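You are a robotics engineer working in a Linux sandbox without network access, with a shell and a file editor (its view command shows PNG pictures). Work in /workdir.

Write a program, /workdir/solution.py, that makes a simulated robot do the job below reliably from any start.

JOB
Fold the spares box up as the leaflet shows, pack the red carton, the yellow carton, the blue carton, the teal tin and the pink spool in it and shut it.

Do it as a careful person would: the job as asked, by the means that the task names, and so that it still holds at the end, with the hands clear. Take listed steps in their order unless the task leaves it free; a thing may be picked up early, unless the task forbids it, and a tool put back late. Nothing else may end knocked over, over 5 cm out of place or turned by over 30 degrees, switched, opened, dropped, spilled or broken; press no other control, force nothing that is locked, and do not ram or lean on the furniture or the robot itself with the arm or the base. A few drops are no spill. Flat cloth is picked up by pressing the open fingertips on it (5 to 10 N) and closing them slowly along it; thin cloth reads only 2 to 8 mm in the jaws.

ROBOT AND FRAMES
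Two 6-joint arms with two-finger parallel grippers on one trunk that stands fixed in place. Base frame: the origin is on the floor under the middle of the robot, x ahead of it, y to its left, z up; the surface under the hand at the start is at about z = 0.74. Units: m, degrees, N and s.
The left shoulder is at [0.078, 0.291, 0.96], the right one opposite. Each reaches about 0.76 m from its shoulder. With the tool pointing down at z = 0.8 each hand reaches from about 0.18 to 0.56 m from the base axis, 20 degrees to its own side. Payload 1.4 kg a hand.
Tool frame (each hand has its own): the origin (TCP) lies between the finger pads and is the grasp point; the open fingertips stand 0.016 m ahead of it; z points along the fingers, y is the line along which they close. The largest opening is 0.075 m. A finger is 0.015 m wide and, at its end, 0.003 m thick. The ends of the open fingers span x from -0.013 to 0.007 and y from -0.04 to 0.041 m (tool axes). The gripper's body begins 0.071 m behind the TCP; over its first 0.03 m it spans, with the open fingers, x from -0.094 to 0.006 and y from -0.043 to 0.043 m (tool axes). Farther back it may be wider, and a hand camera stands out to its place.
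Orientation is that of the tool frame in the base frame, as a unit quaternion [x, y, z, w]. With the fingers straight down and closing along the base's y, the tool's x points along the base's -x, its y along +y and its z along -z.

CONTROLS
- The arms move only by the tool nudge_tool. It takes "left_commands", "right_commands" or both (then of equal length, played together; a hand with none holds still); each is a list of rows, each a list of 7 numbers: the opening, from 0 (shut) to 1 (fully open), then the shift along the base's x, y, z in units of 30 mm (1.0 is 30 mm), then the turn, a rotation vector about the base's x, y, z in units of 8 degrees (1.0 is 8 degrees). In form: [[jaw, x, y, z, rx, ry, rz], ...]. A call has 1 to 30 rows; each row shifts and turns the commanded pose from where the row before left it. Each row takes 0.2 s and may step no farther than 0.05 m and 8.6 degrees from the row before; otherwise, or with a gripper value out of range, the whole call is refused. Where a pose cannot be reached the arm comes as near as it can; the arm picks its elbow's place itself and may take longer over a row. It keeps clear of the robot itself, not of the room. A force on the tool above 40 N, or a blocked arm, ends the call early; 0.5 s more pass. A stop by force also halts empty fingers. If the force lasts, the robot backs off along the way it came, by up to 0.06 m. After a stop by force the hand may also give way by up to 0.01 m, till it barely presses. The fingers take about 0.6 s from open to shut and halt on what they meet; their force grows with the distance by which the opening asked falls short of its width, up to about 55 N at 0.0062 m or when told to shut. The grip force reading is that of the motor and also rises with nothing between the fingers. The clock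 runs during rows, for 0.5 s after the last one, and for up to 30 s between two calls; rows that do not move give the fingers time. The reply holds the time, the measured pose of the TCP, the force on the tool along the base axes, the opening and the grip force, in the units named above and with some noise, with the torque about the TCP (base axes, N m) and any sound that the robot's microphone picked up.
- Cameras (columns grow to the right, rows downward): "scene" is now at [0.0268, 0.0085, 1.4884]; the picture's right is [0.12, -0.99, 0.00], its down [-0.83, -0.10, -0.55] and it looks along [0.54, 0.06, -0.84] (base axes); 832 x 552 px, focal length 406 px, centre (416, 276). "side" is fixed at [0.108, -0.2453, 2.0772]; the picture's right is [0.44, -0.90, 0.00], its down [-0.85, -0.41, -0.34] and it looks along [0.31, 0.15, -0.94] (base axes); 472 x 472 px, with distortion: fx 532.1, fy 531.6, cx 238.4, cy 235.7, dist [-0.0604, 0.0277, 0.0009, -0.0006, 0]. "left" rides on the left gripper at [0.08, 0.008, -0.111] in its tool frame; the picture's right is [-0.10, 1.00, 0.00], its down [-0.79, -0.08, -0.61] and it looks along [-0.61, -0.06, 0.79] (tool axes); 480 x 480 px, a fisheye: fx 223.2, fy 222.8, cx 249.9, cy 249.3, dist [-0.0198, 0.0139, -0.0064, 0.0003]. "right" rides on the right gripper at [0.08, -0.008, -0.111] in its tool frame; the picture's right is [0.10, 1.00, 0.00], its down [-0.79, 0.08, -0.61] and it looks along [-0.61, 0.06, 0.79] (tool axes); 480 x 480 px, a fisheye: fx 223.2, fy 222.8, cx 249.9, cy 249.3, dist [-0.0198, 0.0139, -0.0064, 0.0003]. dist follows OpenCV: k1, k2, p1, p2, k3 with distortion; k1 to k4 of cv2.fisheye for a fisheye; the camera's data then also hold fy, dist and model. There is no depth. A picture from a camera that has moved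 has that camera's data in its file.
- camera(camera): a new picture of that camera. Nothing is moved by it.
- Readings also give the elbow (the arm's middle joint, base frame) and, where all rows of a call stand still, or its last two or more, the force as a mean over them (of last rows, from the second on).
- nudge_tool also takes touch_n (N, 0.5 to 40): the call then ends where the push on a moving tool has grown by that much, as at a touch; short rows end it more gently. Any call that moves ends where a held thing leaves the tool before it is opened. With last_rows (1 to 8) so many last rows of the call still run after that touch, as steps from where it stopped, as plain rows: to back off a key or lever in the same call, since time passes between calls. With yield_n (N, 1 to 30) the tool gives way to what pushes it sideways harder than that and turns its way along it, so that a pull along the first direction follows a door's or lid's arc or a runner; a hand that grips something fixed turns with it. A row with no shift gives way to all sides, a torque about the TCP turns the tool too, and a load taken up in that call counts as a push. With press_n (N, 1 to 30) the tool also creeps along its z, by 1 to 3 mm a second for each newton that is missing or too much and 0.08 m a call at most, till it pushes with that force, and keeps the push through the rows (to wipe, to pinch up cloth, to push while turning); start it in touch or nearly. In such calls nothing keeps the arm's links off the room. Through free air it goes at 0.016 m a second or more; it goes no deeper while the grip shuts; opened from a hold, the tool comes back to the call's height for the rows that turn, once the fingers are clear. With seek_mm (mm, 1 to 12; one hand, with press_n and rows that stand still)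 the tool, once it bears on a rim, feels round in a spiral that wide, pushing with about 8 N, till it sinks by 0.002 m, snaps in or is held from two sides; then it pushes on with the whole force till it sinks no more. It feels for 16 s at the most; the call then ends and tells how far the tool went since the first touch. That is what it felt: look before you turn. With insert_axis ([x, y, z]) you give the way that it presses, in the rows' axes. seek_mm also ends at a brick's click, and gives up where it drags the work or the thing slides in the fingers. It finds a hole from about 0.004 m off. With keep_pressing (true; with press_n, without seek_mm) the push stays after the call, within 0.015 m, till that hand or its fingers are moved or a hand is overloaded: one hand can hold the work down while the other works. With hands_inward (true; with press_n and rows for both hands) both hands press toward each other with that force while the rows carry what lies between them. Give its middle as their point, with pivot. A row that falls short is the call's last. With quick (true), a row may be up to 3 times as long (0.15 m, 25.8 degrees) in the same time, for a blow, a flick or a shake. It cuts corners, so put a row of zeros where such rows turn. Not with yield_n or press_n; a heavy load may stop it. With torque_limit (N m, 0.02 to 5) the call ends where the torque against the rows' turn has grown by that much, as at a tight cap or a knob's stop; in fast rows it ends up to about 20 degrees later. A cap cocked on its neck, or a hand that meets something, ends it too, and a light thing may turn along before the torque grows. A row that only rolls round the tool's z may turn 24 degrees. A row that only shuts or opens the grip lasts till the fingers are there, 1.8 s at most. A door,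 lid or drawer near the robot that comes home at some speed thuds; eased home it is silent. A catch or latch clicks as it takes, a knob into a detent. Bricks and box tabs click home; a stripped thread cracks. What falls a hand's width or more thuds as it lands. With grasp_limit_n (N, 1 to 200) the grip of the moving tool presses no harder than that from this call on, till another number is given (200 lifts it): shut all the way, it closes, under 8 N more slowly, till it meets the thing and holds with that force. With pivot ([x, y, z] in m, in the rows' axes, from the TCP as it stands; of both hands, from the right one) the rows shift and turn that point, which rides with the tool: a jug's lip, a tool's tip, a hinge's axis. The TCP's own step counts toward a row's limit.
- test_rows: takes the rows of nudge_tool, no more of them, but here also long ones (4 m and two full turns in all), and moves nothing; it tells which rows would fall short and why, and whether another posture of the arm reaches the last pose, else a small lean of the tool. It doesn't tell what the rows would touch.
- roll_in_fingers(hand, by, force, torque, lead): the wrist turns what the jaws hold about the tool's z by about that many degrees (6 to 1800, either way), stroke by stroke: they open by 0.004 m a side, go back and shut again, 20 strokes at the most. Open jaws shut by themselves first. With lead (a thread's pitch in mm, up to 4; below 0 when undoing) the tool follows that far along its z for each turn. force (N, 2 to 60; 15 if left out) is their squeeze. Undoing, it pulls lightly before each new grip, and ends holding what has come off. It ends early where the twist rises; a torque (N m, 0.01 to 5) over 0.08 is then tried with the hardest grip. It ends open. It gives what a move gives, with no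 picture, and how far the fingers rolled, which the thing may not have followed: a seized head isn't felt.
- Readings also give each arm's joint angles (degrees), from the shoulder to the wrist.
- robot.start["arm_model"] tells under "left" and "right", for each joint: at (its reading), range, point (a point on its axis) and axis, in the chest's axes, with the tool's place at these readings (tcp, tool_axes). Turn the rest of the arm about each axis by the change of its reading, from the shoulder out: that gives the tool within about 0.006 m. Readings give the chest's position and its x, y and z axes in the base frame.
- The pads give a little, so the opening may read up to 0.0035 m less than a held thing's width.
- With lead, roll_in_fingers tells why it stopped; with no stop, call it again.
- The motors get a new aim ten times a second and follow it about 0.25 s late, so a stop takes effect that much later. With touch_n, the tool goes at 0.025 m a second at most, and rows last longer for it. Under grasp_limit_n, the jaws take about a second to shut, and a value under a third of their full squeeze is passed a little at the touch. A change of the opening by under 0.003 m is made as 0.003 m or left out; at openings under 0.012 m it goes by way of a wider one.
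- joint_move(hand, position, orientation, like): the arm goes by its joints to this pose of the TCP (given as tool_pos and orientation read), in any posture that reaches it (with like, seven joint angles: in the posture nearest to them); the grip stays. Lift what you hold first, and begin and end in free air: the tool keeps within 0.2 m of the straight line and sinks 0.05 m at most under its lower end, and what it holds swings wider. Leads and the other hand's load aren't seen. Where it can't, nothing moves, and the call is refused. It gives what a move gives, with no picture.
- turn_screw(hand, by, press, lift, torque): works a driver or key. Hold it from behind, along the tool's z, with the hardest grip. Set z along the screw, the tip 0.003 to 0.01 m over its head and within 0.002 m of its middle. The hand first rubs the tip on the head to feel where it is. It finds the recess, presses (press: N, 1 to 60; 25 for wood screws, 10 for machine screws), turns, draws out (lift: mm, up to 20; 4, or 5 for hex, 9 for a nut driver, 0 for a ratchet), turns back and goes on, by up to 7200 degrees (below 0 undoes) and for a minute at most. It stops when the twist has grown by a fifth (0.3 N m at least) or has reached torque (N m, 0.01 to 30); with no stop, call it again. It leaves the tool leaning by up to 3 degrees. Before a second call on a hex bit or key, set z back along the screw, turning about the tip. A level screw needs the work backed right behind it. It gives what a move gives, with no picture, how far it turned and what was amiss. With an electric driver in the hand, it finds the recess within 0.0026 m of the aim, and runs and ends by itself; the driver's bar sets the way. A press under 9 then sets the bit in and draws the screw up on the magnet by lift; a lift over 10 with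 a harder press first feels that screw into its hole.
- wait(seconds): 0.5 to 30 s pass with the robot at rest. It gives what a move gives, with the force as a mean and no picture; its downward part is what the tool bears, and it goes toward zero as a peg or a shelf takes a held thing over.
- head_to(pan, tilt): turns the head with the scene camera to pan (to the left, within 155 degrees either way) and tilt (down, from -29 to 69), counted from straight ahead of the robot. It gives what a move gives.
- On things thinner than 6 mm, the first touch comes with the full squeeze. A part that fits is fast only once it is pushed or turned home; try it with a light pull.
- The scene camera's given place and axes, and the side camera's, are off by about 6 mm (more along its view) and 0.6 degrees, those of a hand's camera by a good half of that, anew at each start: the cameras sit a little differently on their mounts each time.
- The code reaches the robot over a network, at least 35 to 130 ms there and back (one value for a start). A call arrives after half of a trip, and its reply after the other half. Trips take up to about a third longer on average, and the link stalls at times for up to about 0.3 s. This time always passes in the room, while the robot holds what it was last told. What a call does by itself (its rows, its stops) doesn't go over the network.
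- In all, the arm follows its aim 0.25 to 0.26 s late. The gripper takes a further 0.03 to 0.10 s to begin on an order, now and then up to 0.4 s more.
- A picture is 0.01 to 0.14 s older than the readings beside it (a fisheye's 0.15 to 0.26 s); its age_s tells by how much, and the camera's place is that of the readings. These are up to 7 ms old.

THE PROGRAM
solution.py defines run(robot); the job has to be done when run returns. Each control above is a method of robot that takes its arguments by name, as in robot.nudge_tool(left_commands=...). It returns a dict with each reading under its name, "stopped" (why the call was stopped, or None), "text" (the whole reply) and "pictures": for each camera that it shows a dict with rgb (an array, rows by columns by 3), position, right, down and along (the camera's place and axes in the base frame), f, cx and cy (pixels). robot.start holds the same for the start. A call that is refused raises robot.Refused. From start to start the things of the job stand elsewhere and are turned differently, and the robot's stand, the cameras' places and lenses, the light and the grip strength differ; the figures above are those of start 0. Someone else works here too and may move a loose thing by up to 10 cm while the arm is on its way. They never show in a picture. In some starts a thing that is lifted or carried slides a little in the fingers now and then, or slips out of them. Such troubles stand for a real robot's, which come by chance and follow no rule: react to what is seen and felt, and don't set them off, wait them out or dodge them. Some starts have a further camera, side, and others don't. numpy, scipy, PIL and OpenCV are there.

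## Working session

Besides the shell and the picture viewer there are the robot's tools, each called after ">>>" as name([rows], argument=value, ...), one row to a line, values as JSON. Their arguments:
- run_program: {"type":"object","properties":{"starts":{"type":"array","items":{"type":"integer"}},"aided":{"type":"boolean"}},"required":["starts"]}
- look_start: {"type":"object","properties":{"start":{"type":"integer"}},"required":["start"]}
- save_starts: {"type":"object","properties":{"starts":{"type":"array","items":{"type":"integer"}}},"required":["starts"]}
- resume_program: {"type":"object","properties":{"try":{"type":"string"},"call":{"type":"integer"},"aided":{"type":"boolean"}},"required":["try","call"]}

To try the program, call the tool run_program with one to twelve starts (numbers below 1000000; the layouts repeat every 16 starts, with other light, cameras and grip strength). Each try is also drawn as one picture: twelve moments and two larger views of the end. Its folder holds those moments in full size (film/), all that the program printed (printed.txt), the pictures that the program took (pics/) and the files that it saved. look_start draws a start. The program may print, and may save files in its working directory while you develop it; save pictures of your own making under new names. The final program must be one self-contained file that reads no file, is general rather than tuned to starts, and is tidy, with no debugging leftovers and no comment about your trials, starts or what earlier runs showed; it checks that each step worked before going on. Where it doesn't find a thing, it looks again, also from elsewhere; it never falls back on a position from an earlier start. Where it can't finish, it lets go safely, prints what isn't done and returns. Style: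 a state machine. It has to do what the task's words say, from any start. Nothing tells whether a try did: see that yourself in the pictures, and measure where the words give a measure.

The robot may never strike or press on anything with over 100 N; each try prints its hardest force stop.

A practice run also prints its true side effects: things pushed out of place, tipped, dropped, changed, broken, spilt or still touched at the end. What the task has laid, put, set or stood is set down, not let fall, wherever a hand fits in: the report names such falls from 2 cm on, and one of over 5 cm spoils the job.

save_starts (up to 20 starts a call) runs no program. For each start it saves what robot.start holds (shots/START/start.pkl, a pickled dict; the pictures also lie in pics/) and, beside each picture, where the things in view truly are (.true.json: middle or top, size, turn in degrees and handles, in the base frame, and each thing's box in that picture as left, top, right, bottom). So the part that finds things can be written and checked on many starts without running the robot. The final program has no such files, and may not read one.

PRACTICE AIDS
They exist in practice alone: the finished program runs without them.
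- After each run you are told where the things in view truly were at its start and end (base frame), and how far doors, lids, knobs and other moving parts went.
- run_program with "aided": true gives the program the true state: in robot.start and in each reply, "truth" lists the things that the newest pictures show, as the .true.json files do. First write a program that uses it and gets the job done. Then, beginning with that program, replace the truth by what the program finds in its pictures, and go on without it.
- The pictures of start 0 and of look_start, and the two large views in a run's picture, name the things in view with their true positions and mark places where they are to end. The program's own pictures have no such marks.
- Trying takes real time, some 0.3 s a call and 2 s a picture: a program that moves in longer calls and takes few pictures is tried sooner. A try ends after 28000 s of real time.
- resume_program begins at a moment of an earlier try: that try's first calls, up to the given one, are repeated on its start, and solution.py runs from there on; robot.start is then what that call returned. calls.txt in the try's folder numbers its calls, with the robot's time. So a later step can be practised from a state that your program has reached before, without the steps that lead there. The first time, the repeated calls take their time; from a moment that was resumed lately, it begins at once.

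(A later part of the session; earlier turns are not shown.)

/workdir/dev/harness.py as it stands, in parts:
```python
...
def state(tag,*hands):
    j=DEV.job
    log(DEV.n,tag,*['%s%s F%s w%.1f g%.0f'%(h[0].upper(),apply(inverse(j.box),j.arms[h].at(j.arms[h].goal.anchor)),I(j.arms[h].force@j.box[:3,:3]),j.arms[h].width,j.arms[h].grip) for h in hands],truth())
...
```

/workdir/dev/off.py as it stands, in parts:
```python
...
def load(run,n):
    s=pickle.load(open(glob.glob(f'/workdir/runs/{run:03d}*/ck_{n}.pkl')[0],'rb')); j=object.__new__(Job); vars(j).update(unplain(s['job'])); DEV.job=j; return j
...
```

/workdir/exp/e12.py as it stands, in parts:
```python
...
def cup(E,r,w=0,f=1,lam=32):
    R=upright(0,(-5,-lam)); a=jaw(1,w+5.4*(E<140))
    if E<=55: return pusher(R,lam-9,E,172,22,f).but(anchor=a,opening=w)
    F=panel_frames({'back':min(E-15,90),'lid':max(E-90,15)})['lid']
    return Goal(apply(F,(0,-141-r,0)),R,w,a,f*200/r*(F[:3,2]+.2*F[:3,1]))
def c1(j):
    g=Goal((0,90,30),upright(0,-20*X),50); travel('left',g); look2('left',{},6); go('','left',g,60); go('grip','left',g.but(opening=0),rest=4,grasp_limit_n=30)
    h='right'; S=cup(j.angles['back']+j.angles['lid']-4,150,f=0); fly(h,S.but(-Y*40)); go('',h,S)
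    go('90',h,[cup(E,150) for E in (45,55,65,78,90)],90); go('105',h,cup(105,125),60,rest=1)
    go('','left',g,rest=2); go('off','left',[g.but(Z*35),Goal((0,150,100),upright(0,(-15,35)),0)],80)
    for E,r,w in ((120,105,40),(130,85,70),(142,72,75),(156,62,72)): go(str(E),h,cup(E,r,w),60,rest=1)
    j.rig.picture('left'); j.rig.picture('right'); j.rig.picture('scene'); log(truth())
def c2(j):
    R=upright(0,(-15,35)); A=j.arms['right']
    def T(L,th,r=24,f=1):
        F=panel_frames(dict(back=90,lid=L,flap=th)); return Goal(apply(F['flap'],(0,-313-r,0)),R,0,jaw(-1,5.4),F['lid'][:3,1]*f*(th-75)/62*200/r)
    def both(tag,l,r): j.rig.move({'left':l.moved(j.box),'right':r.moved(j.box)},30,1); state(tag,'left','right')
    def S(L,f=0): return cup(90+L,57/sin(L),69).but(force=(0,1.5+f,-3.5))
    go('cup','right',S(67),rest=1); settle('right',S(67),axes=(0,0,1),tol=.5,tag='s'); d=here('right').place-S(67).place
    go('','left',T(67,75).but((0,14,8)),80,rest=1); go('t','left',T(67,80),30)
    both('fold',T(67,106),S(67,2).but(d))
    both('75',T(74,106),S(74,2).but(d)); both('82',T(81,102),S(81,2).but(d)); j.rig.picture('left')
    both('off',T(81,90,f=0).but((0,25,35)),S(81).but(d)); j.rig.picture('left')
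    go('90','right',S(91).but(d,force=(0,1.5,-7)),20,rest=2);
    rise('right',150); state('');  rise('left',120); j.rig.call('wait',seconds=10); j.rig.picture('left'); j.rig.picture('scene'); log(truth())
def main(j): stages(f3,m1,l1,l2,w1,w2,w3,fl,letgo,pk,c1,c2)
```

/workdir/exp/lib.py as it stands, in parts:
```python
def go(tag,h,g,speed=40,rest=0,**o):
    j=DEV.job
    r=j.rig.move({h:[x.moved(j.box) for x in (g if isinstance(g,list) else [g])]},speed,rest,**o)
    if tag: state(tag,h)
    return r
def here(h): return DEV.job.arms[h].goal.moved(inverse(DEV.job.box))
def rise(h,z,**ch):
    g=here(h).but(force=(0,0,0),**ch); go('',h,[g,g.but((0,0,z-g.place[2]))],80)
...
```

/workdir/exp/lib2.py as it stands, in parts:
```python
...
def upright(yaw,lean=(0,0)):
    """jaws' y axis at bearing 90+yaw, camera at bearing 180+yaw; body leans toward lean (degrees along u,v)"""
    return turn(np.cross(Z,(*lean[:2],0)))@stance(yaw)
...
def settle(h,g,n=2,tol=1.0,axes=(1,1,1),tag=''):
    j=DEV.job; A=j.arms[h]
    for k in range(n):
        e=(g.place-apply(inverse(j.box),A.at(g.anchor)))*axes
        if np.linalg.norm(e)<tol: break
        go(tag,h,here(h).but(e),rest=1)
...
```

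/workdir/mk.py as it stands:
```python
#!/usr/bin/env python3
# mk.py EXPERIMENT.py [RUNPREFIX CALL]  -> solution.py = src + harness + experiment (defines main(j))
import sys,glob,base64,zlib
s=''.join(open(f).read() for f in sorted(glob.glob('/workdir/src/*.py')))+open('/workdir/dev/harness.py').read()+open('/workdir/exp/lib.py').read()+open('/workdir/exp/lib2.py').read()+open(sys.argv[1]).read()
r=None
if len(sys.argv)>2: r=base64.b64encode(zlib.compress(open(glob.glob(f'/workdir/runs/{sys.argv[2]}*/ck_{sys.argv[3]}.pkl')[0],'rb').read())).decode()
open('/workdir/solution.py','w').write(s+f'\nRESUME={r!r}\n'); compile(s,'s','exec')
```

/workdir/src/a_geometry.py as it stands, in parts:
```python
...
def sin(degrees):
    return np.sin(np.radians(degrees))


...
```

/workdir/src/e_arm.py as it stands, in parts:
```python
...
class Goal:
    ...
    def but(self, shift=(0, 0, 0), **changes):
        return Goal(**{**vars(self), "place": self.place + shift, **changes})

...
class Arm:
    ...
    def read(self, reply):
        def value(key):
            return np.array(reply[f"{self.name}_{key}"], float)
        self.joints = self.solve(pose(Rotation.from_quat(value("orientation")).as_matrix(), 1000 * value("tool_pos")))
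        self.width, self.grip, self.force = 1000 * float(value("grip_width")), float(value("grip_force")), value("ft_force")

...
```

>>> resume_program(try="062_start11", call=425, aided=true)

```text
start 11: the program ran to its end; ended at 1270 s after 127 calls; force stops 0; side effects: spares lid is still touched; picture: runs/066_start11/film.png
truly, at the start (base frame, m): spares box middle [0.439, -0.161, 0.741], turned -179.0 degrees; red carton middle [0.283, 0.11, 0.751], turned -91.0 degrees; spares box inside top [0.439, -0.163, 0.743], turned -179.0 degrees; yellow carton middle [0.372, 0.09, 0.751], turned -105.0 degrees; blue carton middle [0.527, 0.086, 0.751], turned -97.0 degrees; teal tin middle [0.365, 0.164, 0.751], turned -97.0 degrees; pink spool middle [0.477, 0.172, 0.748], turned -100.0 degrees; spares box right side middle [0.313, -0.163, 0.741], turned to 0.0 degrees (shut 90.0, open 0.0); spares box right back ear middle [0.316, -0.279, 0.741], turned to 0.0 degrees (shut 90.0, open 0.0); spares box right front ear middle [0.311, -0.046, 0.741], turned to -0.0 degrees (shut 90.0, open 0.0); spares box back wall middle [0.442, -0.277, 0.741], turned to -0.0 degrees (shut 90.0, open 0.0); spares box front wall middle [0.437, -0.045, 0.741], turned to -0.0 degrees (shut 90.0, open 0.0); spares box wall top middle [0.437, -0.017, 0.741], turned to -0.0 degrees (shut 90.0, open 0.0); spares box inner wall middle [0.436, 0.011, 0.741], turned to 0.0 degrees (shut 90.0, open 0.0); spares box left side middle [0.566, -0.159, 0.741], turned to 0.0 degrees (shut 90.0, open 0.0); spares box left back ear middle [0.568, -0.274, 0.741], turned to 0.0 degrees (shut 90.0, open 0.0)
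truly, at the end (base frame, m): spares box middle [0.398, -0.098, 0.741], turned 175.0 degrees; red carton middle [0.392, -0.135, 0.754], turned -94.0 degrees; spares box inside top [0.398, -0.099, 0.743], turned 175.0 degrees; yellow carton middle [0.333, -0.131, 0.754], turned -95.0 degrees; blue carton middle [0.45, -0.138, 0.754], turned -93.0 degrees; teal tin middle [0.354, -0.057, 0.754], turned 167.0 degrees; pink spool middle [0.442, -0.069, 0.751], turned -131.0 degrees; spares box lid middle [0.394, -0.147, 0.861], turned to 44.2 degrees (shut 90.0, open 0.0); spares box wall top middle [0.405, -0.009, 0.791], turned to 88.1 degrees (shut 90.0, open 0.0); spares box lid flap middle [0.399, -0.079, 0.925], turned to 73.8 degrees (shut 90.0, open 0.0); spares box front wall middle [0.406, -0.006, 0.766], turned to 89.4 degrees (shut 90.0, open 0.0); spares box inner wall middle [0.405, -0.013, 0.767], turned to 91.1 degrees (shut 90.0, open 0.0); spares box left lid wing middle [0.492, -0.138, 0.852], turned to 90.4 degrees (shut 90.0, open 0.0); spares box right lid wing middle [0.298, -0.121, 0.852], turned to 89.2 degrees (shut 90.0, open 0.0); spares box back wall middle [0.39, -0.193, 0.766], turned to 80.9 degrees (shut 90.0, open 0.0); spares box left back ear middle [0.464, -0.192, 0.766], turned to 89.0 degrees (shut 90.0, open 0.0)
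truly, parts that move: spares box right side turns from 90 (shut) to 0 (open) degrees: 0 at the start, 0 to 91 on the way, 90.1 at the end; spares box right back ear turns from 90 (shut) to 0 (open) degrees: 0 at the start, 0 to 106.2 on the way, 106.2 at the end; spares box right front ear turns from 90 (shut) to 0 (open) degrees: -0 at the start, -0 to 89.6 on the way, 89.6 at the end; spares box back wall turns from 90 (shut) to 0 (open) degrees: -0 at the start, -0 to 91.1 on the way, 80.9 at the end; spares box front wall turns from 90 (shut) to 0 (open) degrees: -0 at the start, -0 to 89.5 on the way, 89.4 at the end; spares box wall top turns from 90 (shut) to 0 (open) degrees: -0 at the start, -0 to 89.3 on the way, 88.1 at the end; spares box inner wall turns from 90 (shut) to 0 (open) degrees: 0 at the start, 0 to 91.2 on the way, 91.1 at the end; spares box left side turns from 90 (shut) to 0 (open) degrees: 0 at the start, 0 to 89.9 on the way, 89.6 at the end
```

```bash
cd /workdir && ./lq | grep -v "put\|pick\|packing" | sed -E 's/ W[nf]=[0-9]+//g'; python3 dev/mont.py s400 -4 -3 -2 -1
```

```text
== 066_start11
  plan bending 0.0 (1,) [19 9 450 -118 -14] {}
426 carry L[-92.8  57.7  17.5] F[2 1 6] w2.3 g33 BW=27 L=16 Fl=-16 box[450 -124 0] -17
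  look 1 70 0.65 [-2 3 0 0 0 -1] BW 29(27) L 14(16) Fl -19(-16)
432 grip R[  -0.9 -281.3  150.1] F[1 -2 1] w2.3 g34 BW=26 L=16 Fl=-14 box[450 -124 0] -17
433 at R[  -0.2 -270.   156.7] F[2 -1 2] w2.3 g34 BW=22 L=21 Fl=36 box[449 -124 0] -17 tilt1
434 at R[  -1.5 -274.9  121.9] F[1 -2 1] w2.3 g35 BW=13 L=20 Fl=98 box[449 -124 2] -17 tilt1
435 at R[   0.9 -270.3  107. ] F[1 -1 1] w2.3 g34 BW=11 L=20 Fl=139 box[450 -123 2] -17 tilt1
BW=11 L=20 Fl=139 box[450 -123 2] -17 tilt1
  look 5 63 0.70 [-1 8 -3 0 0 -1] BW 15(17) L 20(19) Fl 79(74)
  route right 16 18 0
CHECKPOINT 442 fl t=1038
443 carry L[-97.7  53.3  17.8] F[2 0 6] w2.3 g33 BW=17 Fl=74 box[405 -103 6] -5 tilt3
  look 7 69 0.63 [1 1 -2 0 0 0] BW 17(18) L 19(18) Fl 74(74)
CHECKPOINT 447 letgo t=1045
  look 19 25 0.68 [-1 1 -3 0 0 0] 
['[-12 -33 14]', '[46 -31 14]', '[-71 -34 14]', '[32 38 11]', '[-56 42 14]']
CHECKPOINT 516 pk t=1204
  look 22 77 0.70 [0 3 9 0 0 -1] 
522 grip L[-5.4 84.1 30.9] F[1 0 1] w9.0 g34 BW=18 L=17 Fl=74 box[397 -102 0] -5
  route right 0 -12 -15
525 90 R[  -0.8 -103.6  198.8] F[3 -2 0] w0.0 g39 BW=62 L=34 Fl=74 box[397 -102 0] -5
526 105 R[  0.2 -59.4 174.9] F[0 -1 1] w0.0 g39 BW=73 L=39 Fl=74 box[397 -102 0] -5
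528 off L[ -6.  143.2  97.4] F[1 0 0] w0.0 g26 BW=73 L=39 Fl=74 box[397 -102 0] -5
529 120 R[  0.2 -39.1 146.7] F[0 0 2] w40.0 g0 BW=80 L=45 Fl=74 box[397 -102 0] -5
530 130 R[ -0.9 -35.2 120.2] F[2 0 1] w70.1 g1 BW=90 L=45 box[397 -102 0] -5
531 142 R[ -1.5 -34.1  98.1] F[-1 -1 2] w75.0 g0 BW=90 L=54 Fl=74 box[397 -102 0] -5
532 156 R[ -0.8 -35.3  87.3] F[0 -2 8] w72.0 g0 BW=90 L=59 Fl=73 box[397 -102 0] -5
BW=90 L=59 Fl=73 box[397 -102 0] -5
CHECKPOINT 535 c1 t=1239
536 cup R[ -0.6 -36.   86.2] F[1 -3 9] w68.8 g0 BW=90 L=59 Fl=73 box[397 -100 0] -5
537 s R[ -0.6 -36.   85.2] F[-2 -4 14] w68.6 g0 BW=90 L=59 Fl=73 box[397 -100 0] -5
538 s R[  0.3 -36.3  84.7] F[-2 -7 21] w68.5 g0 BW=90 L=59 Fl=73 box[397 -100 0] -5
540 t L[-7.3 76.  99. ] F[-2 0 0] w0.0 g27 BW=90 L=58 Fl=78 box[397 -100 0] -5
541 fold L[-7.5 62.3 92.9] F[0 1 -1] w0.0 g26 R[  0.6 -35.4  86.1] F[-3 -10 21] w68.6 g0 BW=90 L=58 Fl=100 box[397 -100 0] -5
542 75 L[-6.9 56.8 82.1] F[1 2 0] w0.0 g27 R[  0.5 -35.5  85.4] F[-4 -10 24] w68.6 g0 BW=91 L=58 Fl=102 box[397 -100 0] -5
543 82 L[-6.9 58.2 62.7] F[2 0 1] w0.0 g26 R[  2.1 -35.8  85.3] F[-4 -12 28] w68.5 g0 BW=91 L=56 Fl=86 box[397 -99 0] -5
545 off L[ -5.5 102.5  87.9] F[2 -2 -1] w0.0 g26 R[  3.1 -36.2  85.4] F[-4 -10 27] w68.3 g0 BW=91 L=56 Fl=74 box[398 -99 0] -5
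547 90 R[  2.4 -36.7  80.8] F[-3 -10 36] w68.0 g0 BW=91 L=55 Fl=74 box[398 -98 0] -5
548  BW=81 L=44 Fl=74 box[398 -98 0] -5
BW=81 L=44 Fl=74 box[398 -98 0] -5
CHECKPOINT 552 c2 t=1270
```

View /tmp/a.png

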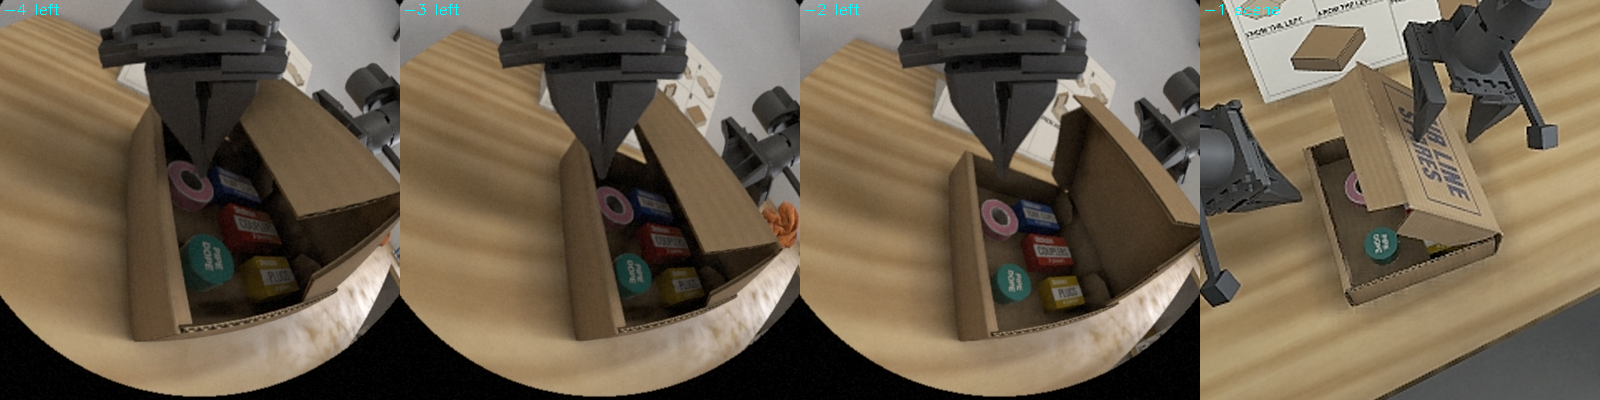

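```bash
cd /workdir && python3 - <<'EOF'
import pickle
last=None
for n,c,kw,r in pickle.load(open('runs/066_start11/calls.pkl','rb')):
    v=[round(t['now']) for t in r['truth'] if 'right back ear' in t['name']]
    if v and v!=last: print(n,v,end=' '); last=v
EOF
./lq | grep "put\|pick" | cut -c1-70
python3 - <<'EOF'
s=open('/workdir/exp/e12.py').read()
s=s.replace("(142,72,75),(156,62,72)","(142,65,75),(157,52,75)").replace("def S(L,f=0): return cup(90+L,57/sin(L),69)","def S(L,f=0): return cup(90+L,48/sin(L),56)")
open('/workdir/exp/e12.py','w').write(s)
EOF
./mk.py exp/e12.py 066 516
```

```text
426 [86] 530 [90] 541 [91] 542 [92] 543 [99] 545 [104] 547 [106] 453 pick L[-136.4  200.1    2.8] F[-1 0 1] w0.0 g27 BW=18 L=17 Fl=74 W
456 put L[ -1.7 -41.6   8.2] F[-1 2 1] w0.0 g28 BW=18 L=17 box[399 -10
464 pick L[108.8 190.5   4.4] F[1 0 0] w40.9 g13 BW=18 L=18 Fl=74 Wn=8
466 put L[ 59.7 -42.9   8.1] F[-2 1 1] w40.9 g12 BW=18 Wf=90 box[400 -
474 pick L[-48.3 184.3   1.8] F[1 -1 0] w39.5 g14 BW=18 L=17 Fl=74 box
476 put L[-64.  -44.    8.2] F[-1 1 0] w39.5 g14 BW=18 Wn=89 box[401 -
484 pick L[ 49.5 274.    3.7] F[1 0 0] w52.9 g6 BW=18 L=17 Fl=74 Wn=89
486 put L[38.9 32.6  8.6] F[0 0 0] w52.9 g7 BW=18 Wf=90 box[397 -99 0]
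494 pick L[-62.8 257.5   3.5] F[0 -1 0] w40.8 g14 BW=18 L=17 Fl=74 Wn=
496 put L[-49.2  32.7   7.3] F[-1 1 1] w40.8 g14 BW=18 Wn=89 box[397 -
504 pick L[-153.6  266.3    4.1] F[0 0 2] w43.4 g12 BW=18 L=17 Fl=74 W
507 put L[ -6.7 -41.9   7.8] F[-1 1 0] w43.4 g12 BW=18 L=17 box[397 -9
```

>>> resume_program(try="066_start11", call=516, aided=true)

```text
start 11: the program ran to its end; ended at 1270 s after 36 calls; force stops 0; side effects: spares lid is still touched; picture: runs/067_start11/film.png
truly, at the start (base frame, m): spares box middle [0.439, -0.161, 0.741], turned -179.0 degrees; red carton middle [0.283, 0.11, 0.751], turned -91.0 degrees; spares box inside top [0.439, -0.163, 0.743], turned -179.0 degrees; yellow carton middle [0.372, 0.09, 0.751], turned -105.0 degrees; blue carton middle [0.527, 0.086, 0.751], turned -97.0 degrees; teal tin middle [0.365, 0.164, 0.751], turned -97.0 degrees; pink spool middle [0.477, 0.172, 0.748], turned -100.0 degrees; spares box right side middle [0.313, -0.163, 0.741], turned to 0.0 degrees (shut 90.0, open 0.0); spares box right back ear middle [0.316, -0.279, 0.741], turned to 0.0 degrees (shut 90.0, open 0.0); spares box right front ear middle [0.311, -0.046, 0.741], turned to -0.0 degrees (shut 90.0, open 0.0); spares box back wall middle [0.442, -0.277, 0.741], turned to -0.0 degrees (shut 90.0, open 0.0); spares box front wall middle [0.437, -0.045, 0.741], turned to -0.0 degrees (shut 90.0, open 0.0); spares box wall top middle [0.437, -0.017, 0.741], turned to -0.0 degrees (shut 90.0, open 0.0); spares box inner wall middle [0.436, 0.011, 0.741], turned to 0.0 degrees (shut 90.0, open 0.0); spares box left side middle [0.566, -0.159, 0.741], turned to 0.0 degrees (shut 90.0, open 0.0);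 spares box left back ear middle [0.568, -0.274, 0.741], turned to 0.0 degrees (shut 90.0, open 0.0)
truly, at the end (base frame, m): spares box middle [0.397, -0.099, 0.741], turned 175.0 degrees; red carton middle [0.391, -0.136, 0.754], turned -94.0 degrees; spares box inside top [0.397, -0.101, 0.743], turned 175.0 degrees; yellow carton middle [0.332, -0.133, 0.754], turned -95.0 degrees; blue carton middle [0.449, -0.14, 0.754], turned -93.0 degrees; teal tin middle [0.354, -0.058, 0.754], turned 167.0 degrees; pink spool middle [0.441, -0.07, 0.751], turned -131.0 degrees; spares box lid middle [0.392, -0.159, 0.858], turned to 57.4 degrees (shut 90.0, open 0.0); spares box wall top middle [0.405, -0.011, 0.791], turned to 88.1 degrees (shut 90.0, open 0.0); spares box lid flap middle [0.398, -0.089, 0.926], turned to 60.1 degrees (shut 90.0, open 0.0); spares box front wall middle [0.405, -0.007, 0.766], turned to 89.4 degrees (shut 90.0, open 0.0); spares box inner wall middle [0.404, -0.015, 0.767], turned to 91.1 degrees (shut 90.0, open 0.0); spares box left lid wing middle [0.49, -0.15, 0.849], turned to 90.4 degrees (shut 90.0, open 0.0); spares box right lid wing middle [0.297, -0.133, 0.849], turned to 89.2 degrees (shut 90.0, open 0.0); spares box back wall middle [0.389, -0.199, 0.764], turned to 67.8 degrees (shut 90.0, open 0.0); spares box left back ear middle [0.463, -0.194, 0.766], turned to 88.1 degrees (shut 90.0, open 0.0)
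truly, parts that move: spares box right side turns from 90 (shut) to 0 (open) degrees: 0 at the start, 0 to 91 on the way, 90.1 at the end; spares box right back ear turns from 90 (shut) to 0 (open) degrees: 0 at the start, 0 to 90.4 on the way, 90 at the end; spares box right front ear turns from 90 (shut) to 0 (open) degrees: -0 at the start, -0 to 89.6 on the way, 89.6 at the end; spares box back wall turns from 90 (shut) to 0 (open) degrees: -0 at the start, -0 to 90.5 on the way, 67.8 at the end; spares box front wall turns from 90 (shut) to 0 (open) degrees: -0 at the start, -0 to 89.5 on the way, 89.4 at the end; spares box wall top turns from 90 (shut) to 0 (open) degrees: -0 at the start, -0 to 89.3 on the way, 88.1 at the end; spares box inner wall turns from 90 (shut) to 0 (open) degrees: 0 at the start, 0 to 91.2 on the way, 91.1 at the end; spares box left side turns from 90 (shut) to 0 (open) degrees: 0 at the start, 0 to 89.9 on the way, 89.6 at the end
```

```bash
cd /workdir && ./lq | sed -E 's/ W[nf]=[0-9]+//g'; python3 dev/mont.py s400 -4 -3 -2 -1
```

```text
== 067_start11
  look 1 79 0.70 [0 3 9 0 0 -1] 
522 grip L[-6.3 84.5 29.5] F[0 0 0] w9.0 g35 BW=18 L=17 Fl=74 box[397 -102 0] -5
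  route right 0 -12 -15
525 90 R[  -1.8 -103.9  198.6] F[-2 -2 -1] w0.0 g39 BW=62 L=34 Fl=74 box[397 -102 0] -5
526 105 R[ -0.7 -58.9 175.5] F[0 -2 1] w0.0 g39 BW=73 L=39 Fl=74 box[397 -102 0] -5
528 off L[ -5.5 143.   98.1] F[2 0 1] w0.0 g25 BW=73 L=39 Fl=74 box[397 -102 0] -5
529 120 R[  0.6 -38.7 146.7] F[0 0 1] w40.1 g0 BW=80 L=45 Fl=74 box[397 -102 0] -5
530 130 R[ -0.8 -34.6 120.1] F[0 0 2] w70.2 g1 BW=89 L=45 box[397 -102 0] -5
531 142 R[ -1.3 -37.9  94.4] F[0 0 2] w73.3 g0 BW=90 L=55 Fl=74 box[397 -102 0] -5
532 157 R[ -2.1 -43.3  72.1] F[-2 1 3] w73.3 g0 BW=90 L=70 Fl=73 box[397 -102 0] -5
BW=90 L=70 Fl=73 box[397 -102 0] -5
CHECKPOINT 535 c1 t=1239
536 cup R[ -3.  -47.7  67.2] F[0 -2 2] w56.4 g0 BW=90 L=73 Fl=73 box[397 -101 0] -5
537 s R[ -3.2 -48.1  70.5] F[1 -1 0] w56.3 g0 BW=90 L=70 Fl=73 box[397 -101 0] -5
538 s R[ -3.5 -48.2  72.2] F[0 -2 0] w56.3 g0 BW=90 L=68 Fl=73 box[397 -101 0] -5
540 t L[ -6.5  76.  101.9] F[-1 1 1] w0.0 g25 BW=90 L=68 Fl=77 box[397 -101 0] -5
541 fold L[-7.4 64.3 95.2] F[0 3 2] w0.0 g26 R[ -4.1 -48.6  71.8] F[0 -3 1] w56.5 g1 BW=88 L=72 Fl=110 box[397 -101 0] -5
542 75 L[-6.6 63.1 79.1] F[0 3 1] w0.0 g26 R[ -4.1 -47.9  70.5] F[-1 -3 2] w56.5 g0 BW=88 L=72 Fl=115 box[397 -101 0] -5
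543 82 L[-7.  63.8 60.5] F[0 1 1] w0.0 g26 R[ -3.8 -47.2  66.9] F[-1 -3 3] w56.4 g0 BW=90 L=74 Fl=116 box[397 -101 0] -5
545 off L[ -5.8 101.4  86.8] F[0 0 -1] w0.0 g26 R[ -3.4 -47.4  66.1] F[-1 -1 3] w56.6 g1 BW=90 L=74 Fl=74 box[397 -101 0] -5
547 90 R[ -3.6 -48.3  56.6] F[-1 -2 5] w56.6 g2 BW=90 L=83 Fl=60 box[397 -101 0] -5
548  BW=68 L=57 Fl=60 box[397 -99 0] -5
BW=68 L=57 Fl=60 box[397 -99 0] -5
CHECKPOINT 552 c2 t=1270
```

```bash
cd /workdir
python3 - <<'EOF'
s=open('/workdir/exp/e12.py').read()
s=s.replace("settle('right',S(67),axes=(0,0,1),tol=.5,tag='s'); ","").replace("both('75',T(74,106),S(74,2).but(d)); both('82',T(81,102),S(81,2).but(d));","both('75',T(74,106),S(74,2).but(d)); both('82',T(79,98),S(85,2).but(d));")
s=s.replace("rise('right',150); state('');  rise('left',120);","go('','left',here('left').but((0,70,40))); rise('right',150); state('');")
open('/workdir/exp/e12.py','w').write(s)
EOF
./mk.py exp/e12.py 067 535
```

```text
(no output)
```

>>> resume_program(try="067_start11", call=535, aided=true)

```text
start 11: the program ran to its end; ended at 1269 s after 15 calls; force stops 0; side effects: spares lid is still touched; picture: runs/068_start11/film.png
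truly, at the start (base frame, m): spares box middle [0.439, -0.161, 0.741], turned -179.0 degrees; red carton middle [0.283, 0.11, 0.751], turned -91.0 degrees; spares box inside top [0.439, -0.163, 0.743], turned -179.0 degrees; yellow carton middle [0.372, 0.09, 0.751], turned -105.0 degrees; blue carton middle [0.527, 0.086, 0.751], turned -97.0 degrees; teal tin middle [0.365, 0.164, 0.751], turned -97.0 degrees; pink spool middle [0.477, 0.172, 0.748], turned -100.0 degrees; spares box right side middle [0.313, -0.163, 0.741], turned to 0.0 degrees (shut 90.0, open 0.0); spares box right back ear middle [0.316, -0.279, 0.741], turned to 0.0 degrees (shut 90.0, open 0.0); spares box right front ear middle [0.311, -0.046, 0.741], turned to -0.0 degrees (shut 90.0, open 0.0); spares box back wall middle [0.442, -0.277, 0.741], turned to -0.0 degrees (shut 90.0, open 0.0); spares box front wall middle [0.437, -0.045, 0.741], turned to -0.0 degrees (shut 90.0, open 0.0); spares box wall top middle [0.437, -0.017, 0.741], turned to -0.0 degrees (shut 90.0, open 0.0); spares box inner wall middle [0.436, 0.011, 0.741], turned to 0.0 degrees (shut 90.0, open 0.0); spares box left side middle [0.566, -0.159, 0.741], turned to 0.0 degrees (shut 90.0, open 0.0); spares box left back ear middle [0.568, -0.274, 0.741], turned to 0.0 degrees (shut 90.0, open 0.0)
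truly, at the end (base frame, m): spares box middle [0.398, -0.098, 0.741], turned 175.0 degrees; red carton middle [0.392, -0.135, 0.754], turned -94.0 degrees; spares box inside top [0.397, -0.1, 0.743], turned 175.0 degrees; yellow carton middle [0.333, -0.132, 0.754], turned -95.0 degrees; blue carton middle [0.45, -0.139, 0.754], turned -93.0 degrees; teal tin middle [0.354, -0.058, 0.754], turned 167.0 degrees; pink spool middle [0.441, -0.069, 0.751], turned -130.0 degrees; spares box lid middle [0.393, -0.158, 0.858], turned to 57.6 degrees (shut 90.0, open 0.0); spares box lid flap middle [0.398, -0.088, 0.927], turned to 58.2 degrees (shut 90.0, open 0.0); spares box left lid wing middle [0.491, -0.149, 0.849], turned to 89.8 degrees (shut 90.0, open 0.0); spares box right lid wing middle [0.297, -0.132, 0.849], turned to 88.7 degrees (shut 90.0, open 0.0); spares box back wall middle [0.389, -0.199, 0.764], turned to 67.6 degrees (shut 90.0, open 0.0); spares box wall top middle [0.405, -0.01, 0.791], turned to 88.1 degrees (shut 90.0, open 0.0); spares box left back ear middle [0.464, -0.193, 0.766], turned to 88.1 degrees (shut 90.0, open 0.0); spares box right back ear middle [0.317, -0.181, 0.766], turned to 88.3 degrees (shut 90.0, open 0.0); spares box front wall middle [0.405, -0.006, 0.766], turned to 89.4 degrees (shut 90.0, open 0.0)
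truly, parts that move: spares box right side turns from 90 (shut) to 0 (open) degrees: 0 at the start, 0 to 90.1 on the way, 90.1 at the end; spares box right back ear turns from 90 (shut) to 0 (open) degrees: 0 at the start, 0 to 90.4 on the way, 88.3 at the end; spares box right front ear turns from 90 (shut) to 0 (open) degrees: -0 at the start, -0 to -0 on the way, -0 at the end; spares box back wall turns from 90 (shut) to 0 (open) degrees: -0 at the start, -0 to 90.5 on the way, 67.6 at the end; spares box front wall turns from 90 (shut) to 0 (open) degrees: -0 at the start, -0 to 89.5 on the way, 89.4 at the end; spares box wall top turns from 90 (shut) to 0 (open) degrees: -0 at the start, -0 to 89.3 on the way, 88.1 at the end; spares box inner wall turns from 90 (shut) to 0 (open) degrees: 0 at the start, 0 to 91.2 on the way, 91.1 at the end; spares box left side turns from 90 (shut) to 0 (open) degrees: 0 at the start, 0 to 89.6 on the way, 89.6 at the end
```

```bash
cd /workdir && ./lq | sed -E 's/ W[nf]=[0-9]+//g'; python3 dev/mont.py s400 -4 -3 -2 -1
```

```text
== 068_start11
536 cup R[ -2.9 -47.5  67.1] F[0 -2 2] w56.4 g1 BW=90 L=73 Fl=73 box[397 -101 0] -5
538 t L[ -7.7  73.3 100.4] F[-2 1 0] w0.0 g26 BW=90 L=73 Fl=73 box[397 -101 0] -5
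539 fold L[-8.7 69.4 92.8] F[2 5 2] w0.0 g26 R[ -3.  -49.3  66.1] F[0 -4 1] w56.6 g1 BW=86 L=80 Fl=73 box[397 -101 0] -5
540 75 L[-8.5 70.1 86.8] F[-1 8 9] w0.0 g26 R[ -2.8 -49.5  63.3] F[-1 -4 2] w56.4 g0 BW=86 L=82 Fl=73 box[397 -101 0] -5
541 82 L[-8.2 70.8 85.8] F[-3 9 9] w0.0 g25 R[ -2.6 -49.3  62.3] F[-2 -6 9] w56.5 g1 BW=86 L=82 Fl=73 box[397 -101 0] -5
543 off L[ -6.5 102.   88.1] F[3 -2 -2] w0.0 g26 R[ -2.9 -48.1  59.2] F[0 -2 3] w56.5 g1 BW=90 L=82 Fl=66 box[397 -101 0] -5
545 90 R[ -2.5 -48.8  54.3] F[-1 -3 10] w56.8 g2 BW=90 L=85 Fl=49 box[397 -101 0] -5
547  BW=68 L=58 Fl=58 box[398 -98 0] -5
BW=68 L=58 Fl=58 box[398 -98 0] -5
CHECKPOINT 550 c2 t=1269
```

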